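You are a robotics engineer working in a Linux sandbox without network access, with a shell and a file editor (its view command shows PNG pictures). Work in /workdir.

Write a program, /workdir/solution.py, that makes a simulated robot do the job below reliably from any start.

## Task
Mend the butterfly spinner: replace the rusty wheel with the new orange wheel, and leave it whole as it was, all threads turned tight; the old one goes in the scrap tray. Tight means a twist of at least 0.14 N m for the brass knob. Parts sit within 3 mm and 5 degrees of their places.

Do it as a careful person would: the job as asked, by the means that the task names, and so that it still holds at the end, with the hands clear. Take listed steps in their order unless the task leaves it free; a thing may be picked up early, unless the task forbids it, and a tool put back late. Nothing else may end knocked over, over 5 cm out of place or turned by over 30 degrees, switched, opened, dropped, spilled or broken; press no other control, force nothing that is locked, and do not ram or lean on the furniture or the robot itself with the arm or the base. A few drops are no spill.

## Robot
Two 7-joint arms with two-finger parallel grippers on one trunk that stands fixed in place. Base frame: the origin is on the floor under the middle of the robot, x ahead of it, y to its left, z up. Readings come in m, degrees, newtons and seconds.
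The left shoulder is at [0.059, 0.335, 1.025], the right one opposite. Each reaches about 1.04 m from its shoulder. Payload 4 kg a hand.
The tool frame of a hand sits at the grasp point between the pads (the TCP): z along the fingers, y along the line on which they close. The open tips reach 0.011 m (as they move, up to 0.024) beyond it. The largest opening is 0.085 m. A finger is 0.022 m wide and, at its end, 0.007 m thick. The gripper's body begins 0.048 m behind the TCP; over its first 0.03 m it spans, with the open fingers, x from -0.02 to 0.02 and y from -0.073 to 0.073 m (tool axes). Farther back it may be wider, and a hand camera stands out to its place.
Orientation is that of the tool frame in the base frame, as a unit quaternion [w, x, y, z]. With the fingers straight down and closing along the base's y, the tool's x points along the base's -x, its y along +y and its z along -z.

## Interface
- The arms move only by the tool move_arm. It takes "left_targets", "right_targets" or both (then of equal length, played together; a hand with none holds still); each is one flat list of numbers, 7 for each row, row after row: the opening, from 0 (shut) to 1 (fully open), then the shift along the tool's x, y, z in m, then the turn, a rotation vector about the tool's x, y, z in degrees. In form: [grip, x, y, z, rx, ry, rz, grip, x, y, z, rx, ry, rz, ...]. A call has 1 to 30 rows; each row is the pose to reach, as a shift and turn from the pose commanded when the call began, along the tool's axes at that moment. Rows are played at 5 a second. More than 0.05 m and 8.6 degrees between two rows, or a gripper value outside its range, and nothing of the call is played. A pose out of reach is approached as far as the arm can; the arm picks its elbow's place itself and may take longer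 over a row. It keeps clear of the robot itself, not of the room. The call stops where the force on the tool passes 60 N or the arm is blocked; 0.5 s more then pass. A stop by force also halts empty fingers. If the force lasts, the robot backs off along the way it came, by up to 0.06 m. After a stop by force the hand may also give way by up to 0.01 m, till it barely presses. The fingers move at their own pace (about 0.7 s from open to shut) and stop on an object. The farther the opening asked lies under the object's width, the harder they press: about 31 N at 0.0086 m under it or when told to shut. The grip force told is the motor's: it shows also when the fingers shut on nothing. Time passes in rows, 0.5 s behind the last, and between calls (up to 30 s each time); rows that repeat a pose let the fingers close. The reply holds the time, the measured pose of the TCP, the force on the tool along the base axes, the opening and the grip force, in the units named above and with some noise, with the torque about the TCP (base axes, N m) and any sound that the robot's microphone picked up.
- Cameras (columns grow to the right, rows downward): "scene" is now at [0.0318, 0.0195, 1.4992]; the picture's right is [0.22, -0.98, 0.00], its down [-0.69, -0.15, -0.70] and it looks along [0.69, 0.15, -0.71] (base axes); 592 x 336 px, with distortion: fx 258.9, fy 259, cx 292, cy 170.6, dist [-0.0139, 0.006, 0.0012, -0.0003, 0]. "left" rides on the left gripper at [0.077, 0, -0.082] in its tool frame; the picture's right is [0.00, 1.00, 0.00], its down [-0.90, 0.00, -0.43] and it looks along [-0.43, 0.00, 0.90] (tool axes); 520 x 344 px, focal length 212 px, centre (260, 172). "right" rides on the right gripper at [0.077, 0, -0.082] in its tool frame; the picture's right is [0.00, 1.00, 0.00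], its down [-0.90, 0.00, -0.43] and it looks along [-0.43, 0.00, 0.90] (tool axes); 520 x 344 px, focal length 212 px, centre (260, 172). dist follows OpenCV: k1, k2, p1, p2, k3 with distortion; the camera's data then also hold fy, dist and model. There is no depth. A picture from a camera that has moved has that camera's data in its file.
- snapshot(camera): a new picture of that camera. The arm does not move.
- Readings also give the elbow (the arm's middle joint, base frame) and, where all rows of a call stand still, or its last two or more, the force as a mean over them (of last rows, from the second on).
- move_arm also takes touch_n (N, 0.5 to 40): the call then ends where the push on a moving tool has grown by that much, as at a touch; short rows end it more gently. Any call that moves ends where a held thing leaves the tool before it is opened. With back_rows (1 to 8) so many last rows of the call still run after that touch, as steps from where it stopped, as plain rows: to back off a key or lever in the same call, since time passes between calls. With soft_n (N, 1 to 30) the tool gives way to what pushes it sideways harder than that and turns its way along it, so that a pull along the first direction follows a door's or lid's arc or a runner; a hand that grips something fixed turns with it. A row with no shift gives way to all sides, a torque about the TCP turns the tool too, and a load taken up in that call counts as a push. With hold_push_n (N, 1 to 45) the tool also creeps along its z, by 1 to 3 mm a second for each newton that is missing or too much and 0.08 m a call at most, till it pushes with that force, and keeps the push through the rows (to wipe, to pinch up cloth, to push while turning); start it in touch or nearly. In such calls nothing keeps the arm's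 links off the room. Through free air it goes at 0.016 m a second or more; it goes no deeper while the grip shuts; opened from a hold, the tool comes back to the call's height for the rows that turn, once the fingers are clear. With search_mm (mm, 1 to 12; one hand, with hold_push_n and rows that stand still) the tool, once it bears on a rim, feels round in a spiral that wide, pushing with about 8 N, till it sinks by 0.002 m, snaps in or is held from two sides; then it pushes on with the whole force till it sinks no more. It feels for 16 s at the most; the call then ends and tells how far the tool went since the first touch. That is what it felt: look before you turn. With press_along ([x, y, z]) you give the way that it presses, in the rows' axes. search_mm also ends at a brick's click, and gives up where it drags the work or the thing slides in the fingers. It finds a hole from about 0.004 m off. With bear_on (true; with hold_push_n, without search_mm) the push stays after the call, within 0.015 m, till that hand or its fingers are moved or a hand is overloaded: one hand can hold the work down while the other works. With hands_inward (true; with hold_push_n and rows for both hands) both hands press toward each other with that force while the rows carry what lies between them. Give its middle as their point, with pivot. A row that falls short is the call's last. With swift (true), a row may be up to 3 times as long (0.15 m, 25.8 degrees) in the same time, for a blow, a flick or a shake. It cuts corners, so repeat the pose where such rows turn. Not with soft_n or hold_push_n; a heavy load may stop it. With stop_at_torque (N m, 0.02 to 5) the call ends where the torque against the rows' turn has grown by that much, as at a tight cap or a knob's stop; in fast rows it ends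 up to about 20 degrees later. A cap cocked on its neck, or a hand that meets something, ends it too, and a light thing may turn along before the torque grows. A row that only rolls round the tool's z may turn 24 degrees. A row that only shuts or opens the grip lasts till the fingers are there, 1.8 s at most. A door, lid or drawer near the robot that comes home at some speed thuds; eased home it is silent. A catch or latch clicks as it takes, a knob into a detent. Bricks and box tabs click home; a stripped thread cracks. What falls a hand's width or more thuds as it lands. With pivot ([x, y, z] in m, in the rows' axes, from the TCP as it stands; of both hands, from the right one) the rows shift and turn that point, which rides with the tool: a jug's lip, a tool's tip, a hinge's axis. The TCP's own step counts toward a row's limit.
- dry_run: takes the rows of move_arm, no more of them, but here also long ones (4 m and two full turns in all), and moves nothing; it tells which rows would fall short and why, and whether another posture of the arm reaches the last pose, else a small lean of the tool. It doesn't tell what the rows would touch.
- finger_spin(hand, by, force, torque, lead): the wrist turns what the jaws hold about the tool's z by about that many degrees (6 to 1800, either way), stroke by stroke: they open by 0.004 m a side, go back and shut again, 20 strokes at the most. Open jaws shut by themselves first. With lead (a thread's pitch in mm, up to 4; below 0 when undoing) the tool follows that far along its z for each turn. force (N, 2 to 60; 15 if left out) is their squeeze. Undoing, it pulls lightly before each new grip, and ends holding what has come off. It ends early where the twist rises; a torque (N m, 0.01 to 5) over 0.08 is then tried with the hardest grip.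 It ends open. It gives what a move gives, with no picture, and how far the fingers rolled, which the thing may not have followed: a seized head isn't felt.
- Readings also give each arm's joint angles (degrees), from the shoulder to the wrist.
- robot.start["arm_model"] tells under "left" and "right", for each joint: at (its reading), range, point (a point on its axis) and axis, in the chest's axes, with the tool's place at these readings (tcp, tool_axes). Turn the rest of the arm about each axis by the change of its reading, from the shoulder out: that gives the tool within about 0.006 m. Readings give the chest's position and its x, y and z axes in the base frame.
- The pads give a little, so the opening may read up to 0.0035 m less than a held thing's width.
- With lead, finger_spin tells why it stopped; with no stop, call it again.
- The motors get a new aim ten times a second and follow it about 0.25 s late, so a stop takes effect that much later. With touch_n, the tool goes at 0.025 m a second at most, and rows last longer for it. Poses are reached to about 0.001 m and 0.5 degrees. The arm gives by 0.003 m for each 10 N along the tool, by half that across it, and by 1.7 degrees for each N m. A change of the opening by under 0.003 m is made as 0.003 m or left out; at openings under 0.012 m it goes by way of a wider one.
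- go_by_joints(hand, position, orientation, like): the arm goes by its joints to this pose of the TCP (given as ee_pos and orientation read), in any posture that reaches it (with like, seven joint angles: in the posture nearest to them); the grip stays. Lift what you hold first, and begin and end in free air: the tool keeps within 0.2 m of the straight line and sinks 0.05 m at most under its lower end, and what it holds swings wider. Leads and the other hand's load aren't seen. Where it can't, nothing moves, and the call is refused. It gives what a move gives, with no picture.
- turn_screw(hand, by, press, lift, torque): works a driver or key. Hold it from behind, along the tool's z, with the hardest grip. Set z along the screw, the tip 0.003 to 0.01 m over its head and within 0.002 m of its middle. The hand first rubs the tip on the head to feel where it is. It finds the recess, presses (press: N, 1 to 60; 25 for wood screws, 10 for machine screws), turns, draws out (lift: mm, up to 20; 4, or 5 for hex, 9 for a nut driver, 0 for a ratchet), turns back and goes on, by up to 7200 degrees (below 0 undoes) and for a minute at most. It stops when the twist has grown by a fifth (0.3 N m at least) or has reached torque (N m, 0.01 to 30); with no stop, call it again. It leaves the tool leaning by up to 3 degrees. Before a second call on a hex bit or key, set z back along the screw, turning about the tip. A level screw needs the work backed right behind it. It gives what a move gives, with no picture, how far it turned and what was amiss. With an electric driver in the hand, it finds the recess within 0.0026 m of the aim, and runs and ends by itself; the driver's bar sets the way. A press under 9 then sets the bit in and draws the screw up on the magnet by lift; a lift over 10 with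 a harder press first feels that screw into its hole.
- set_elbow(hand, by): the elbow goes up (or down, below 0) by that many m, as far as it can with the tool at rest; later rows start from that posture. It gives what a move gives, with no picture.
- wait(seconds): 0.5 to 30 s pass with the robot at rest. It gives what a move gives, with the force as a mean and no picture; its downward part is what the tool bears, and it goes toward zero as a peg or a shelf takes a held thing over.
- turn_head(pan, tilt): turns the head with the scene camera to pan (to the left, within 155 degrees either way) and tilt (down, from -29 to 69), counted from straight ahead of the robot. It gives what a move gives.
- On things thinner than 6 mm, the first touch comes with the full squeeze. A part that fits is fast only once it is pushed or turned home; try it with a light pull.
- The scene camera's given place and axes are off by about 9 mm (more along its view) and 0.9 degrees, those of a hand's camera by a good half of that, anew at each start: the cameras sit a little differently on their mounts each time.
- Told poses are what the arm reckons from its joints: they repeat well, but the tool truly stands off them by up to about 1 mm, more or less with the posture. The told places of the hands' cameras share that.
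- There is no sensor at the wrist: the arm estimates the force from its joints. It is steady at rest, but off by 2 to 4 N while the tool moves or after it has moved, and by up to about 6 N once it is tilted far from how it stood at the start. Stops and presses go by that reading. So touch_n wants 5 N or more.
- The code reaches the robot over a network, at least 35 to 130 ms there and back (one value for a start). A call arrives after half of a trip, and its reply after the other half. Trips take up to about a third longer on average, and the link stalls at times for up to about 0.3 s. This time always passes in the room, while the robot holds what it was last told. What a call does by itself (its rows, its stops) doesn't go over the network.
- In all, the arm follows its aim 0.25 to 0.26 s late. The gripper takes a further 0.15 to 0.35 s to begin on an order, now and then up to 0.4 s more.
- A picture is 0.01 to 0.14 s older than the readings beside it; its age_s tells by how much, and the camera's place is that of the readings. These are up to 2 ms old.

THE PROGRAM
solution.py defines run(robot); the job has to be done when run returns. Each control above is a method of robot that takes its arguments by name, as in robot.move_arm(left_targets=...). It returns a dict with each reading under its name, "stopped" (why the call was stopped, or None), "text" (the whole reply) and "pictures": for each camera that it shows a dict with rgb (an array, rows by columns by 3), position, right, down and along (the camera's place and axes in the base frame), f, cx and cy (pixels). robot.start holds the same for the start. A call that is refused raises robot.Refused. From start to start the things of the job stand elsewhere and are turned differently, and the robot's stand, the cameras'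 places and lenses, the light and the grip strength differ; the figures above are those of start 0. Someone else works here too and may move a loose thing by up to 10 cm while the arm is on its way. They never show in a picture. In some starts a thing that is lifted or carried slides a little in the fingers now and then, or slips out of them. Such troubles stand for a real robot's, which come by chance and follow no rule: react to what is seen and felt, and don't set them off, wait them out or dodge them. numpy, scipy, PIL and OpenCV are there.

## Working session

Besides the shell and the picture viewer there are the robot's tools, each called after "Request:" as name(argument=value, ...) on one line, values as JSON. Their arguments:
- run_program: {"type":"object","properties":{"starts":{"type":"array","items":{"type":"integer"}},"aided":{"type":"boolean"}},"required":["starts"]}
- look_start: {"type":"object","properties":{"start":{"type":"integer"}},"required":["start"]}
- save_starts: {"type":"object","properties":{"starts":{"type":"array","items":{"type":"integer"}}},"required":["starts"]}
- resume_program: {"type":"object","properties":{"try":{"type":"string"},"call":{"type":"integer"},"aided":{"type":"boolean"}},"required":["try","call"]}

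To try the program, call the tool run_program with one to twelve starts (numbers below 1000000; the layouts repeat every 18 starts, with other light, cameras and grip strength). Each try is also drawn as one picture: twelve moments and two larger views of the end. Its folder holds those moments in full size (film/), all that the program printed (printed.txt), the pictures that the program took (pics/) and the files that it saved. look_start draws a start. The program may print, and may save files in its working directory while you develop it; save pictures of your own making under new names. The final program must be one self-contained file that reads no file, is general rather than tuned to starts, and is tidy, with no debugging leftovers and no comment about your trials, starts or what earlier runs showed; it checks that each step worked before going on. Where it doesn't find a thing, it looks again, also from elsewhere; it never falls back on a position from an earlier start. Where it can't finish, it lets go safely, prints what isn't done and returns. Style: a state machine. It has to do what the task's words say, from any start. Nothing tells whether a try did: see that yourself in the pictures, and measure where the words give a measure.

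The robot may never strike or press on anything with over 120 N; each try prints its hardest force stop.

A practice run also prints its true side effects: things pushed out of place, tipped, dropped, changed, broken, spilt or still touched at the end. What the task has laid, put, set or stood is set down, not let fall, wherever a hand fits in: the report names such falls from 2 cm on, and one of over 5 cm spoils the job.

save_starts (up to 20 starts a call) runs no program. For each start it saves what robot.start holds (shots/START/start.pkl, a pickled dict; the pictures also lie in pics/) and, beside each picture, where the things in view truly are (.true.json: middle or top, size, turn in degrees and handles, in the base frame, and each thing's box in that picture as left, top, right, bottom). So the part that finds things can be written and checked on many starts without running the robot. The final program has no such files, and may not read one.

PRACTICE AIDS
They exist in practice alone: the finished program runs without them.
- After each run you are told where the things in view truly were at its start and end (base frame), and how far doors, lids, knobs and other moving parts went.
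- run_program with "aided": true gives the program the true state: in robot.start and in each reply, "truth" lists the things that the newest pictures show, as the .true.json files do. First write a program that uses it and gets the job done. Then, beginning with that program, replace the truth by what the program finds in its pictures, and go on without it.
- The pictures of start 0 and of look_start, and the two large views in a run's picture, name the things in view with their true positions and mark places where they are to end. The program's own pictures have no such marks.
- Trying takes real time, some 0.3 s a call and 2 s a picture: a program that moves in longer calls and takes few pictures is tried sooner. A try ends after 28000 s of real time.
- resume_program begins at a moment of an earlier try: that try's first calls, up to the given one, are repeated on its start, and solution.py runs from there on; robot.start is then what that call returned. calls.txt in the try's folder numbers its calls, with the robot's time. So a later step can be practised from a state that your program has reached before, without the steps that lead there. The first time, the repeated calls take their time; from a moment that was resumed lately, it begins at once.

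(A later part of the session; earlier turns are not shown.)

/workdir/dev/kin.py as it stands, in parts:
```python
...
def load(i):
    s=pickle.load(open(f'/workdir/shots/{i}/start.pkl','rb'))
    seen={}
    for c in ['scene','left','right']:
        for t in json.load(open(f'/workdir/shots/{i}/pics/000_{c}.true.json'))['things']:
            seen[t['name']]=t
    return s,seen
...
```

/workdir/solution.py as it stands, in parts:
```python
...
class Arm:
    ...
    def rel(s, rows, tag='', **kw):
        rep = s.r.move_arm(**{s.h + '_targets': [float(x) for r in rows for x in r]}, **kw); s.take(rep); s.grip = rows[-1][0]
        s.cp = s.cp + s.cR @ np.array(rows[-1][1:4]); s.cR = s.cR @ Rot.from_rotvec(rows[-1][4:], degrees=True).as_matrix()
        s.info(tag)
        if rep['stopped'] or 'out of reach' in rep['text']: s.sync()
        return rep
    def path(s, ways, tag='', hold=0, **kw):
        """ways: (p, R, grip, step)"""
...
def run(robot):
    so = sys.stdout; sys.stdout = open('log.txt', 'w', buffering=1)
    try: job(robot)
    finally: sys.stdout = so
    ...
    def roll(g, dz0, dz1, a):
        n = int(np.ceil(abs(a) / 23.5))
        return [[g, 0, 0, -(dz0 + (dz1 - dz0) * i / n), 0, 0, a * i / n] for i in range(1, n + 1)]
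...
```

```bash
cd /workdir; ls; cat solution.py
```

```text
dev
pics
runs
shots
solution.py
start0
tmp
import numpy as np, pickle
from scipy.spatial.transform import Rotation as Rot
def quat_R(q): return Rot.from_quat([q[1], q[2], q[3], q[0]]).as_matrix()
def R_quat(R):
    q = Rot.from_matrix(R).as_quat(); return [float(q[3]), float(q[0]), float(q[1]), float(q[2])]
def tool_R(heading=0., tilt=0.):
    t = np.radians(tilt)
    R0 = np.array([[np.cos(t), 0, np.sin(t)], [0, -1, 0], [np.sin(t), 0, -np.cos(t)]]).T
    return Rot.from_euler('z', heading, degrees=True).as_matrix() @ R0
def down_R(yaw=0., pitch=0.):
    return Rot.from_euler('z', yaw, degrees=True).as_matrix() @ Rot.from_euler('y', -pitch, degrees=True).as_matrix() @ np.diag([-1., 1, -1])
def tip_len(w): return 0.0105 + np.sqrt(0.05715 ** 2 - (w / 2 - 0.0051) ** 2) - 0.0432
def extra(rep):
    return [l for l in rep['text'].split('\n') if not any(l.startswith(k) for k in ('left_', 'right_', 'chest', 'head pan', 'time:', 'left joints allow', 'right joints allow'))]
OUT = []
class Arm:
    def __init__(s, robot, hand):
        s.r = robot; s.h = hand; s.grip = min(1., robot.start[hand + '_width'] / 0.085)
        s.take(robot.start); s.sync()
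    def take(s, rep):
        s.rep = rep; s.p = np.array(rep[s.h + '_ee_pos']); s.R = quat_R(rep[s.h + '_orientation']); s.F = np.array(rep[s.h + '_wrist_force'])
    def sync(s): s.cp, s.cR = s.p.copy(), s.R.copy()
    def rel(s, rows, tag='', **kw):
        rep = s.r.move_arm(**{s.h + '_targets': [float(x) for r in rows for x in r]}, **kw); s.take(rep); s.grip = rows[-1][0]
        s.cp = s.cp + s.cR @ np.array(rows[-1][1:4]); s.cR = s.cR @ Rot.from_rotvec(rows[-1][4:], degrees=True).as_matrix()
        s.info(tag)
        if rep['stopped'] or 'out of reach' in rep['text']: s.sync()
        return rep
    def path(s, ways, tag='', hold=0, **kw):
        """ways: (p, R, grip, step)"""
        P = []; p0, R0 = s.cp, s.cR; g = s.grip
        for p, R, grip, step in ways:
            R = R0 if R is None else R; p = np.array(p, float); g = g if grip is None else grip
            rv = Rot.from_matrix(R0.T @ R).as_rotvec()
            n = max(1, int(np.ceil(max(np.linalg.norm(p - p0) / step, np.degrees(np.linalg.norm(rv)) / 8.3))))
            P += [(p0 + (p - p0) * k / n, R0 @ Rot.from_rotvec(rv * k / n).as_matrix(), g) for k in range(1, n + 1)]
            p0, R0 = p, R
        P += [P[-1]] * hold
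        for k in range(0, len(P), 30):
            rep = s.rel([[g, *(s.cR.T @ (p - s.cp)), *Rot.from_matrix(s.cR.T @ R).as_rotvec(degrees=True)] for p, R, g in P[k:k + 30]], tag, **kw)
            if rep['stopped']: break
        return rep
    def move(s, p, R=None, grip=None, step=0.048, tag='', hold=0, **kw): return s.path([(p, R, grip, step)], tag, hold, **kw)
    def info(s, tag=''):
        r = s.rep; h = s.h
        print(f"{r['time']:6.1f} {tag:12s}", 'p', r[h + '_ee_pos'], 'e', np.round((s.p - s.cp) * 1e3, 1).tolist(), np.round(Rot.from_matrix(s.R @ s.cR.T).as_rotvec(degrees=True), 1).tolist(), 'F', r[h + '_wrist_force'], 'Tz', r[h + '_wrist_torque'][2], 'w', r[h + '_width'], r[h + '_finger_force'], 'j', np.round(r[h + '_joint angles']).astype(int).tolist(), r['stopped'] or '', extra(r) or '')
    def shot(s, tag, show=(), cam=None):
        cam = cam or s.h
        rep = s.r.snapshot(camera=cam)
        T = {t['name']: t for t in rep.get('truth', [])}
        OUT.append(dict(tag=tag, pic=rep['pictures'][cam], p=s.p, R=s.R, truth=T, w=s.rep[s.h + '_width'], cam=cam))
        pickle.dump(OUT, open('views.pkl', 'wb'))
        for n in T:
            if any(k in n for k in show): print('         >', tag, n, T[n].get('centre'), T[n]['yaw'], T[n].get('tilt'), T[n].get('foot_top_z'))
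        return T

import sys
UP = np.array([0, 0, 1.])
PARTS = {'red': (0.022, 0.002, 0.860), 'blue': (0.022, 0.0095, 0.836)}
def tcp(name, xy, z, R):
    w, low, _ = PARTS[name]
    return np.array([xy[0], xy[1], z + low]) - R @ np.array([-0.011, 0, tip_len(w)]) - 0.001 * np.array([R[0, 0], R[1, 0], 0])
def run(robot):
    so = sys.stdout; sys.stdout = open('log.txt', 'w', buffering=1)
    try: job(robot)
    finally: sys.stdout = so
def job(robot):
    T = {t['name']: t for t in robot.start['truth']}
    c = np.array(T['cast iron spinner foot']['centre']); c[2] = 0
    var = {714: 0, 602: 1, 678: 2, 670: 3}[int(round(c[0] * 1000))]
    L = Arm(robot, 'left')
    def fine(p, tag):
        L.move(p, tag=tag)
        for k in range(2):
            e = p - L.p
            if np.abs(e).max() < 0.00035: break
            L.move(L.cp + e, tag=tag + '+')
    def roll(g, dz0, dz1, a):
        n = int(np.ceil(abs(a) / 23.5))
        return [[g, 0, 0, -(dz0 + (dz1 - dz0) * i / n), 0, 0, a * i / n] for i in range(1, n + 1)]
    hd = np.degrees(np.arctan2(c[1] - 0.335, c[0] - 0.059))
    p = np.array([c[0] - 0.08, c[1] + 0.08, 1.04]); d = L.cR.T @ (p - L.cp)
    L.rel([[1, *(d * k / 12), 0, 0, -180 * k / 12] for k in range(1, 13)], 'roll', swift=True); L.shot('over')
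    RT = tool_R(hd + 10, 38)
    L.move(tcp('red', c, 0.92, RT), RT, grip=0.5, tag='knob_tilt'); L.shot('knob_tilt')
    L.move([c[0], c[1], 0.92], tool_R(hd, 0), tag='vert'); L.shot('knob_vert')
    L.rel(roll(0.47, 0, -0.02, 135), 'wind'); z = 0.9
    for k in range(12):
        L.rel([[0, 0, 0, 0, 0, 0, 0]] + roll(0, 0.0025, 0.00325, -270), f'turn{k}'); z += 0.00075
        if k in (0, 3): L.shot(f'turn{k}', ('knob', 'foot'))
        if L.p[2] > z + 0.0015: break
        L.rel([[0.47, 0, 0, 0.0025, 0, 0, 0]] + roll(0.47, -0.0025, -0.0025, 270), 'back')
    L.shot('free', ('knob', 'foot'))
    L.rel(roll(0, 0.003, 0.008, 135), 'lift'); T = L.shot('knob_held', ('knob',))
    inhand = L.p[2] - T['brass knob']['foot_top_z'][0]
    ks = np.array([0.60, c[1] + (0.17 if var else 0.4)]); rs = ks + [-0.02, 0.08]; RK = tool_R(10, 0); RP = tool_R(10, 38)
    if var == 3: ks, rs = np.array([0.60, 0.39]), np.array([0.59, 0.46])
    L.path([([*ks, 0.92], RK, None, 0.048), ([*ks, 0.74 + inhand + 0.004], None, None, 0.04)], 'knob_over'); L.shot('knob_over')
    L.move(L.cp - UP * 0.008, step=0.004, tag='knob_touch', touch_n=5)
    L.path([(L.cp, None, 0.5, 1), (L.cp + UP * 0.03, None, None, 0.04)], 'open'); L.shot('knob_parked', ('knob',))
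    def rise(z): return ([L.cp[0], L.cp[1], max(L.cp[2], z)], None, None, 0.048)
    fw = np.array([RT[0, 0], RT[1, 0], 0]); fw /= np.linalg.norm(fw); sd = np.cross(UP, fw)
    for name in ['red', 'blue']:
        w, low, zb = PARTS[name]; op = (w + 0.016) / 0.085
        top = tcp(name, c, 0.890, RT)
        L.path([rise(0.93), (top, RT, op, 0.048)], name + '_above'); L.shot(name + '_above', (name, 'foot'))
        L.move(tcp(name, c, zb, RT), step=0.025, tag=name + '_down')
        L.move(L.cp, grip=0, tag='shut'); base = L.p.copy(); L.shot(name + '_grip', (name, 'foot'))
        up = base + UP * (0.889 - zb)
        L.move(up, step=0.02, tag='lift'); L.shot(name + '_lift', (name, 'foot'))
        L.move(up - fw * 0.03, tag='short'); L.shot(name + '_short', (name,))
        for off in (0.001, 0.0016, 0.0022, 0.003):
            fine(up + off * [fw, -fw, sd, -sd][var], f'off{off}'); L.shot(f'{name}_off{off}', (name,))
            L.move(L.cp - UP * 0.018, step=0.005, tag='probe', touch_n=6); L.shot(f'{name}_probe{off}', (name, 'foot'))
            st = L.rep['stopped']
            L.move(up, tag='up')
            if st: break
        if name == 'red':
            L.path([(tcp(name, rs, 0.895, RP), RP, None, 0.048), (tcp(name, rs, 0.744, RP), RP, None, 0.04)], 'over'); L.shot(name + '_over', (name,))
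            L.move(L.cp - UP * 0.008, step=0.004, tag='touch', touch_n=5)
            L.path([(L.cp, None, op, 1), (L.cp + UP * 0.04, None, None, 0.04)], 'open'); L.shot(name + '_parked', (name,))
        else:
            fine(up, 'centre'); L.move(L.cp - UP * (0.889 - zb + 0.003), step=0.005, tag='seat', touch_n=7)
            L.path([(L.cp, None, op, 1), (top, None, None, 0.03)], 'open'); L.shot('blue_back', ('blue', 'foot'))
    L.path([(tcp('red', rs, 0.895, RP), RP, None, 0.048), (tcp('red', rs, 0.775, RP), RP, None, 0.048)], 'to red'); T = L.shot('red_again', ('red',))
    rs = T['red bead']['centre']
    L.move(tcp('red', rs, 0.74, RP), step=0.02, tag='down'); L.move(L.cp, grip=0, tag='shut')
    L.path([rise(0.92), (tcp('red', c, 0.889, RT), RT, None, 0.048)], 'carry'); T = L.shot('red_hover', ('red', 'foot'))
    fine(L.p + np.r_[c[:2] - T['red bead']['centre'][:2], 0], 'aim')
    L.move(L.cp - UP * 0.032, step=0.005, tag='seat', touch_n=7)
    L.path([(L.cp, None, 0.45, 1), (L.cp + UP * 0.04, None, None, 0.03)], 'open'); L.shot('red_back', ('red', 'foot', 'wheel'))
    L.path([(tcp('red', ks, 0.895, RP), RP, 0.52, 0.048), (tcp('red', ks, 0.79, RP), RP, None, 0.048)], 'to knob'); T = L.shot('knob_again', ('knob',))
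    ks = T['brass knob']['centre'][:2]
    L.path([([*ks, 0.81], RK, None, 0.048), ([*ks, 0.765], None, None, 0.02)], 'down'); L.move(L.cp, grip=0, tag='shut'); inhand = L.p[2] - 0.74; L.shot('knob_grip2')
    L.path([rise(0.92), ([c[0] - 0.03, c[1], 0.916], tool_R(hd, 0), None, 0.048)], 'carry'); L.shot('knob_short', ('knob',))
    L.move([c[0], c[1], 0.889 + inhand], tag='hover'); L.rel(roll(0, 0, 0, -135), 'wind'); T = L.shot('knob_hover', ('knob', 'foot'))
    aim = L.p + np.r_[c[:2] - T['brass knob']['centre'][:2], 0]
    for off in (0.003, 0.002, 0.001, 0):
        fine(aim + off * [fw, -fw, sd, -sd][var], f'off{off}')
        L.move(L.cp - UP * 0.011, step=0.004, tag='probe', touch_n=6); L.shot(f'knob_probe{off}', ('knob', 'foot'))
        print('    knob bottom', L.p[2] - inhand)
        if L.p[2] - inhand < 0.8825: break
        L.move(aim, tag='up')
    L.move(L.cp + np.r_[aim[:2] - L.p[:2], 0], tag='centre')
    for k in range(11):
        pre = 0.001 if k == 0 else 0
        L.rel([[0, 0, 0, 0, 0, 0, 0]] + roll(0, -pre, -pre - 0.00075, 270), f'screw{k}', stop_at_torque=0.12); st = L.rep['stopped']
        T = L.shot(f'screw{k}', ('knob', 'foot'))
        if k == 0:
            L.rel([[0, 0, 0, -0.0035, 0, 0, 0]], 'pull'); L.rel([[0, 0, 0, 0.0025, 0, 0, 0]], 'unpull')
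        if st: break
        if var < 2 and T['brass knob']['foot_top_z'][0] < 0.8755: break
        L.rel([[0.47, 0, 0, 0, 0, 0, 0]] + roll(0.47, 0, 0, -270), 'back')
    j7 = L.rep['left_joint angles'][6]
    L.rel([[0.47, 0, 0, 0, 0, 0, 0]] + roll(0.47, 0, 0, -j7 - 40), 'back')
    if var < 2:
        for tq in ([0.2, 0.3] if var == 0 else [0.16, 0.25]):
            rep = robot.finger_spin(hand='left', by=300, force=20, torque=tq, lead=1.0); L.take(rep); L.sync(); L.info(f'fspin{tq}'); L.shot('fspin', ('knob', 'foot'))
    L.rel([[0, 0, 0, 0, 0, 0, 0]] * 4, 'shut')
    for k in range(14):
        L.rel([[0, 0, 0, 0, 0, 0, 3]] * 2, f'step{k}'); L.shot('step', ('knob', 'foot'))
    L.path([(L.cp, None, 0.5, 1), (L.cp + UP * 0.02, None, None, 0.04)], 'open'); L.shot('end', ('knob', 'foot'))
```

```bash
cd /workdir; ls runs dev tmp | head -150; cat dev/show.py; cat dev/ba.py; cat dev/kin.py
```

```text
dev:
ba.py
kin.py
lib0.py
lib1.py
show.py
t_fing.py
t_ik.py
t_prof.py
t_top.py

runs:
002_start0
004_start0
005_start0
006_start0
007_start20
007_start22
007_start24
007_start25
007_start27
007_start29
007_start30
007_start32
007_start35
008_start43
008_start47
008_start48
008_start50

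tmp:
X.pkl
a.png
b.png
sc0.png
sc1.png
sc2.png
v_above.png
v_above2.png
v_above3.png
v_card.png
v_card2.png
v_side.png
v_w.png
v_w2.png
v_w3.png
v_w4.png
x0.npy
import sys,pickle,cv2,numpy as np
# usage: show.py run out scale crop(x0,y0,x1,y1|all) cols tags...
run,out,sc,crop,cols=sys.argv[1:6]; sc=float(sc); cols=int(cols)
v=pickle.load(open(f'/workdir/runs/{run}/views.pkl','rb'))
tags=sys.argv[6:] or [d['tag'] for d in v]
ims=[]
for t in tags:
    for d in v:
        if d['tag']==t:
            im=d['pic']['rgb'][:,:,::-1]
            if crop!='all':
                x0,y0,x1,y1=map(int,crop.split(',')); im=im[y0:y1,x0:x1]
            if d['pic']['down'][0]>0 and d['pic']['down'][2]>0: im=im[::-1,::-1]
            im=cv2.resize(np.ascontiguousarray(im),None,fx=sc,fy=sc,interpolation=cv2.INTER_CUBIC)
            cv2.putText(im,t,(5,20),0,0.6,(0,0,255),2); ims.append(im)
while len(ims)%cols: ims.append(ims[0]*0)
cv2.imwrite(f'/workdir/tmp/{out}.png',np.vstack([np.hstack(ims[k:k+cols]) for k in range(0,len(ims),cols)]))
import sys,pickle,cv2,numpy as np,itertools
from scipy.spatial.transform import Rotation as Rot
from scipy.optimize import least_squares
def cam(pic,x):
    """x: 3 shift (m, camera axes) + 3 rotvec (rad, camera axes). returns position, R (columns right,down,along)"""
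    M=np.array([pic['right'],pic['down'],pic['along']]).T; U,_,Vt=np.linalg.svd(M); M=U@Vt
    return pic['position']+M@x[:3], M@Rot.from_rotvec(x[3:6]).as_matrix()
def rays(pic,x,uv):
    p,M=cam(pic,x); f=pic['f']*(1+(x[6] if len(x)>6 else 0))
    d=np.c_[(uv[:,0]-pic['cx']+0.5)/f,(uv[:,1]-pic['cy']+0.5)/f,np.ones(len(uv))]@M.T
    return p,d/np.linalg.norm(d,axis=1)[:,None]
def proj(pic,x,P):
    p,M=cam(pic,x); d=(np.asarray(P)-p)@M; f=pic['f']*(1+(x[6] if len(x)>6 else 0))
    return np.stack([pic['cx']-0.5+f*d[...,0]/d[...,2],pic['cy']-0.5+f*d[...,1]/d[...,2]],-1)
def tri(pics,x,uvs):
    A=np.zeros((3,3));b=np.zeros(3)
    for pic,uv in zip(pics,uvs):
        p,d=rays(pic,x,np.array([uv],float)); d=d[0]; M=np.eye(3)-np.outer(d,d); A+=M; b+=M@p
    return np.linalg.solve(A,b)
def calibrate(pics,free_f=False,verbose=True):
    sift=cv2.SIFT_create(contrastThreshold=0.02); F=[]
    for p in pics:
        g=cv2.resize(cv2.cvtColor(p['rgb'],cv2.COLOR_RGB2GRAY),None,fx=2,fy=2,interpolation=cv2.INTER_CUBIC)
        k,d=sift.detectAndCompute(g,None); F.append(((np.array([a.pt for a in k])-0.25+0.5)/2-0.5,d))
    pairs=[]; x=np.zeros(7 if free_f else 6)
    def res(x,i,j,a,b):
        p,d=rays(pics[i],x,a); q,e=rays(pics[j],x,b); t=q-p
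        n=np.cross(d,e); g=np.sqrt(np.sum(np.cross(t,d)**2,1)+np.sum(np.cross(t,e)**2,1))
        return 212*(n@t)/g
    for i,j in itertools.combinations(range(len(pics)),2):
        if np.linalg.norm(pics[i]['position']-pics[j]['position'])<0.02: continue
        m=[u for u,v in cv2.BFMatcher().knnMatch(F[i][1],F[j][1],k=2) if u.distance<0.65*v.distance]
        if len(m)<8: continue
        a=F[i][0][[u.queryIdx for u in m]]; b=F[j][0][[u.trainIdx for u in m]]
        ok=(np.linalg.norm(a-b,axis=1)>2)&(np.abs(res(x,i,j,a,b))<8)
        if ok.sum()>=6: pairs.append((i,j,a[ok],b[ok]))
    f=lambda x:np.concatenate([res(x,*p) for p in pairs])
    for sc in (2,0.5,0.3):
        r=least_squares(f,x,loss='cauchy',f_scale=sc,x_scale=[1e-3]*3+[5e-3]*(len(x)-3)); x=r.x
    if verbose:
        C=np.linalg.inv(r.jac.T@r.jac)*0.3**2
        print(len(pairs),len(r.fun),'med',np.median(np.abs(r.fun)).round(3),'mm',np.round(x[:3]*1e3,2),'deg',np.round(np.degrees(x[3:6]),3),x[6:],'sd',np.round(np.sqrt(np.diag(C))*1e3,2))
    return x
if __name__=='__main__':
    A=[v[1] for v in pickle.load(open('runs/002_start0/views.pkl','rb'))]
    B=[v['pic'] for v in pickle.load(open('runs/004_start0/views.pkl','rb')) if v['cam']=='left']
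    calibrate(A); calibrate(A+B,True); x=calibrate(A+B); np.save('tmp/x0.npy',x)
import numpy as np, pickle, json
from scipy.spatial.transform import Rotation as Rot
from scipy.optimize import least_squares
def load(i):
    s=pickle.load(open(f'/workdir/shots/{i}/start.pkl','rb'))
    seen={}
    for c in ['scene','left','right']:
        for t in json.load(open(f'/workdir/shots/{i}/pics/000_{c}.true.json'))['things']:
            seen[t['name']]=t
    return s,seen
class Kin:
    def __init__(s,start,hand):
        m=start['arm_model'][hand]
        s.at=np.array(m['at']); s.range=np.array(m['range']); s.pt=np.array(m['point']); s.ax=np.array(m['axis']); s.ax/=np.linalg.norm(s.ax,axis=1)[:,None]
        s.tcp=np.array(m['tcp']); s.R=np.array(m['tool_axes']).T; s.chest=np.array(start['chest position'])
    def fk(s,q):
        R=np.eye(3); t=np.zeros(3); P=[];A=[]
        Rs=Rot.from_rotvec(s.ax*np.radians(np.array(q)-s.at)[:,None]).as_matrix()
        for k in range(7):
            P.append(R@s.pt[k]+t+s.chest); A.append(R@s.ax[k])
            t=R@(s.pt[k]-Rs[k]@s.pt[k])+t; R=R@Rs[k]
        return R@s.tcp+t+s.chest, R@s.R, np.array(P), np.array(A)
    def ik(s,p,R,q0,w=1e-5):
        def f(q):
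            a,b,_,_=s.fk(q)
            return np.r_[a-p,0.3*Rot.from_matrix(b@R.T).as_rotvec(),w*(q-q0)]
        r=least_squares(f,np.clip(q0,s.range[:,0]+1,s.range[:,1]-1),bounds=(s.range[:,0],s.range[:,1]))
        return r.x,np.linalg.norm(r.fun[:6])
```

```bash
cd /workdir; cat runs/008_start48/log.txt | cut -c1-250; ls runs/008_start48; python3 - <<'E'
import re
s=open('solution.py').read()
s=s.replace("L.rel(roll(0.47, 0, -0.02, 135), 'wind'); z = 0.9","L.rel(roll(0.47, 0, -0.02, 135), 'wind', swift=True); z = 0.9")
s=s.replace("L.rel([[0, 0, 0, 0, 0, 0, 0]] + roll(0, 0.0025, 0.00325, -270)","L.rel([[0, 0, 0, 0, 0, 0, 0], [0, 0, 0, -0.0025, 0, 0, 0]] + roll(0, 0.0025, 0.00325, -270)")
s=s.replace("L.rel([[0.47, 0, 0, 0.0025, 0, 0, 0]] + roll(","L.rel([[0.47, 0, 0, 0, 0, 0, 0], [0.47, 0, 0, 0.0025, 0, 0, 0]] + roll(")
s=s.replace("L.rel(roll(0, 0.003, 0.008, 135), 'lift')","L.rel([[0, 0, 0, -0.008, 0, 0, 0]] + roll(0, 0.008, 0.008, 135), 'lift')")
s=s.replace("L.rel([[0, 0, 0, 0, 0, 0, 0]] + roll(0, -pre, -pre - 0.00075, 270)","L.rel([[0, 0, 0, 0, 0, 0, 0]] + [[0, 0, 0, pre, 0, 0, 0]] * (k == 0) + roll(0, -pre, -pre - 0.00075, 270)")
open('solution.py','w').write(s)
E
cat > dev/mock.py <<'E'
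"""kinematic stand-in that only checks the row limits"""
import sys,pickle,json,numpy as np,os
from scipy.spatial.transform import Rotation as Rot
sys.path.insert(0,'/workdir/dev'); import kin
class Refused(Exception): pass
class Mock:
    Refused=Refused
    def __init__(s,i):
        s.start,T=kin.load(i); s.T=list(T.values()); s.start['truth']=s.T; s.st=dict(s.start); s.t=0
        for t in s.T: t.setdefault('foot_top_z',[0.9,0.9])
    def rep(s):
        r=dict(s.st); r.update(time=s.t,stopped=None,text='',truth=s.T); return r
    def snapshot(s,camera): return s.rep()
    def finger_spin(s,**k): return s.rep()
    def move_arm(s,left_targets=None,right_targets=None,swift=False,**k):
        for h,tg in (('left',left_targets),('right',right_targets)):
            if tg is None: continue
            rows=np.array(tg).reshape(-1,7); assert 1<=len(rows)<=30,len(rows)
            last=np.zeros(7)
            for i,r in enumerate(rows):
                assert 0<=r[0]<=1
                d=np.linalg.norm(r[1:4]-last[1:4]); rv=(Rot.from_rotvec(last[4:],degrees=True).inv()*Rot.from_rotvec(r[4:],degrees=True)).as_rotvec(degrees=True); a=np.linalg.norm(rv)
                ok=(d<=0.05 and a<=8.6) or (swift and d<=0.15 and a<=25.8) or (d<=0.0007 and a<=24 and np.abs(rv[:2]).max()<0.01)
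                assert ok,(i,d,rv); last=r
            q=s.st[h+'_orientation']; R=Rot.from_quat([*q[1:],q[0]])
            s.st[h+'_ee_pos']=np.round(np.array(s.st[h+'_ee_pos'])+R.apply(last[1:4]),4).tolist()
            q=(R*Rot.from_rotvec(last[4:],degrees=True)).as_quat(); s.st[h+'_orientation']=[q[3],*q[:3]]
            s.st[h+'_width']=last[0]*0.085
        s.t+=0.5+0.2*len(rows); return s.rep()
if __name__=='__main__':
    sys.path.insert(0,'/workdir'); import solution
    os.chdir('/workdir/tmp'); solution.pickle=type('P',(),{'dump':staticmethod(lambda *a:None)})
    for i in sys.argv[1:]: m=Mock(int(i)); solution.run(m); print(i,m.t)
E
python3 dev/mock.py 12 7 11 14; tail -5 tmp/log.txt | cut -c1-200
```

```text
   3.4 roll         p [0.6339, 0.1586, 1.0402] e [-0.1, -0.4, 0.2] [0.0, 0.3, 0.0] F [-2.2, 0.1, -0.3] Tz 0.07 w 0.0853 0.1 j [29, 45, 35, 45, -24, 96, -5]  
   5.3 knob_tilt    p [0.7077, 0.0805, 0.9479] e [0.5, 0.1, 0.1] [-0.0, 0.3, 0.3] F [0.5, 0.7, -1.5] Tz -0.06 w 0.0425 0.0 j [56, 45, 55, 89, -60, 32, 33]  
   7.4 vert         p [0.7138, 0.0784, 0.9202] e [-0.2, -0.6, 0.2] [-0.0, -0.1, 0.0] F [-1.9, 1.6, -0.6] Tz 0.13 w 0.0425 0.1 j [25, 68, 38, 15, -36, 100, 6]  
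calls.txt
film
film.png
log.txt
pics
printed.txt
solution.py
views.pkl
12 113.30000000000013
7 105.3000000000001
11 169.8
14 169.40000000000003
         > step cast iron spinner foot [0.67, 0.21, 0.812] -48.0 0 [0.74, 0.884]
         > step brass knob [0.67, 0.21, 0.892] -48.0 0 [0.875, 0.909]
 169.4 open         p [0.67, 0.21, 0.9142] e [-0.0, -0.0, -0.5] [-0.0, -0.0, 0.0] F [0.0, 0.0, 0.0] Tz 0.0 w 0.0425 0.0 j [-39, 16, -76, 76, 16, 100, 147]  ['']
         > end cast iron spinner foot [0.67, 0.21, 0.812] -48.0 0 [0.74, 0.884]
         > end brass knob [0.67, 0.21, 0.892] -48.0 0 [0.875, 0.909]
```

Request:
run_program(starts=[48,43,47,50], aided=true)

```text
start 48: the program ran to its end; ended at 327 s after 175 calls; force stops 0; side effects: none; picture: runs/009_start48/film.png
truly, at the start (base frame, m): cast iron spinner foot middle [0.714, 0.079, 0.812], turned -74.0 degrees; new orange wheel middle [0.606, 0.286, 0.756], turned 94.0 degrees; green bead middle [0.714, 0.079, 0.826], turned -74.0 degrees; blue wheel middle [0.728, 0.074, 0.85], turned -14.0 degrees; brass knob middle [0.714, 0.079, 0.892], turned -74.0 degrees; rusty wheel middle [0.717, 0.062, 0.807], turned -74.0 degrees; spinner scrap top [0.698, -0.23, 0.744], turned -90.0 degrees
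truly, at the end (base frame, m): cast iron spinner foot middle [0.714, 0.079, 0.812], turned -74.0 degrees; new orange wheel middle [0.606, 0.286, 0.756], turned 94.0 degrees; green bead middle [0.714, 0.079, 0.826], turned -74.0 degrees; blue wheel middle [0.728, 0.073, 0.85], turned -15.0 degrees; red bead middle [0.714, 0.079, 0.867], turned -79.0 degrees; brass knob middle [0.714, 0.079, 0.895], turned -37.0 degrees; rusty wheel middle [0.717, 0.062, 0.807], turned -74.0 degrees; spinner scrap top [0.698, -0.23, 0.744], turned -90.0 degrees; scrap tray middle [0.698, -0.23, 0.752], turned -90.0 degrees; leaflet middle [1.053, 0.17, 0.873], turned -85.0 degrees

start 43: the program ran to its end; ended at 324 s after 200 calls; force stops 0; side effects: none; picture: runs/009_start43/film.png
truly, at the start (base frame, m): cast iron spinner foot middle [0.602, 0.015, 0.812], turned -83.0 degrees; new orange wheel middle [0.757, 0.238, 0.756], turned 122.0 degrees; green bead middle [0.602, 0.015, 0.826], turned -83.0 degrees; blue wheel middle [0.615, 0.008, 0.85], turned -23.0 degrees; brass knob middle [0.602, 0.015, 0.892], turned -83.0 degrees; rusty wheel middle [0.602, -0.002, 0.807], turned -83.0 degrees; spinner scrap top [0.698, -0.23, 0.744], turned -90.0 degrees
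truly, at the end (base frame, m): cast iron spinner foot middle [0.602, 0.015, 0.812], turned -83.0 degrees; new orange wheel middle [0.757, 0.238, 0.756], turned 122.0 degrees; green bead middle [0.602, 0.016, 0.826], turned -83.0 degrees; blue wheel middle [0.616, 0.009, 0.85], turned -20.0 degrees; red bead middle [0.602, 0.015, 0.867], turned -86.0 degrees; brass knob middle [0.602, 0.015, 0.895], turned -32.0 degrees; rusty wheel middle [0.602, -0.002, 0.807], turned -83.0 degrees; spinner scrap top [0.698, -0.23, 0.744], turned -90.0 degrees; scrap tray middle [0.698, -0.23, 0.752], turned -90.0 degrees

start 47: the program ran to its end; ended at 259 s after 186 calls; force stops 0; side effects: none; picture: runs/009_start47/film.png
truly, at the start (base frame, m): cast iron spinner foot middle [0.678, 0.149, 0.812], turned -128.0 degrees; new orange wheel middle [0.847, 0.491, 0.756], turned 140.0 degrees; green bead middle [0.678, 0.149, 0.826], turned -128.0 degrees; blue wheel middle [0.682, 0.135, 0.85], turned -68.0 degrees; brass knob middle [0.678, 0.149, 0.892], turned -128.0 degrees; rusty wheel middle [0.666, 0.137, 0.807], turned -128.0 degrees; spinner scrap top [0.748, -0.13, 0.744], turned -90.0 degrees
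truly, at the end (base frame, m): cast iron spinner foot middle [0.678, 0.149, 0.812], turned -128.0 degrees; new orange wheel middle [0.847, 0.491, 0.756], turned 140.0 degrees; green bead middle [0.678, 0.149, 0.826], turned -128.0 degrees; blue wheel middle [0.679, 0.134, 0.85], turned -79.0 degrees; red bead middle [0.678, 0.149, 0.867], turned -127.0 degrees; brass knob middle [0.678, 0.149, 0.897], turned 2.0 degrees; rusty wheel middle [0.666, 0.137, 0.807], turned -128.0 degrees; spinner scrap top [0.748, -0.13, 0.744], turned -90.0 degrees; scrap tray middle [0.748, -0.13, 0.752], turned -90.0 degrees; leaflet middle [1.058, 0.117, 0.873], turned -94.0 degrees

start 50: the program ran to its end; ended at 248 s after 168 calls; force stops 0; side effects: none; picture: runs/009_start50/film.png
truly, at the start (base frame, m): cast iron spinner foot middle [0.67, 0.21, 0.812], turned -48.0 degrees; new orange wheel middle [0.734, 0.563, 0.756], turned -56.0 degrees; green bead middle [0.67, 0.21, 0.826], turned -48.0 degrees; blue wheel middle [0.685, 0.212, 0.85], turned 12.0 degrees; red bead middle [0.67, 0.21, 0.867], turned -48.0 degrees; brass knob middle [0.67, 0.21, 0.892], turned -48.0 degrees; rusty wheel middle [0.68, 0.197, 0.807], turned -48.0 degrees; spinner scrap top [0.748, -0.08, 0.744], turned -90.0 degrees
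truly, at the end (base frame, m): cast iron spinner foot middle [0.67, 0.21, 0.812], turned -48.0 degrees; new orange wheel middle [0.734, 0.563, 0.756], turned -56.0 degrees; green bead middle [0.67, 0.21, 0.826], turned -47.0 degrees; blue wheel middle [0.685, 0.212, 0.85], turned 14.0 degrees; red bead middle [0.669, 0.21, 0.867], turned -31.0 degrees; brass knob middle [0.67, 0.21, 0.896], turned 68.0 degrees; rusty wheel middle [0.68, 0.196, 0.807], turned -48.0 degrees; spinner scrap top [0.748, -0.08, 0.744], turned -90.0 degrees; scrap tray middle [0.748, -0.08, 0.752], turned -90.0 degrees; leaflet middle [1.054, 0.238, 0.873], turned -97.0 degrees
```

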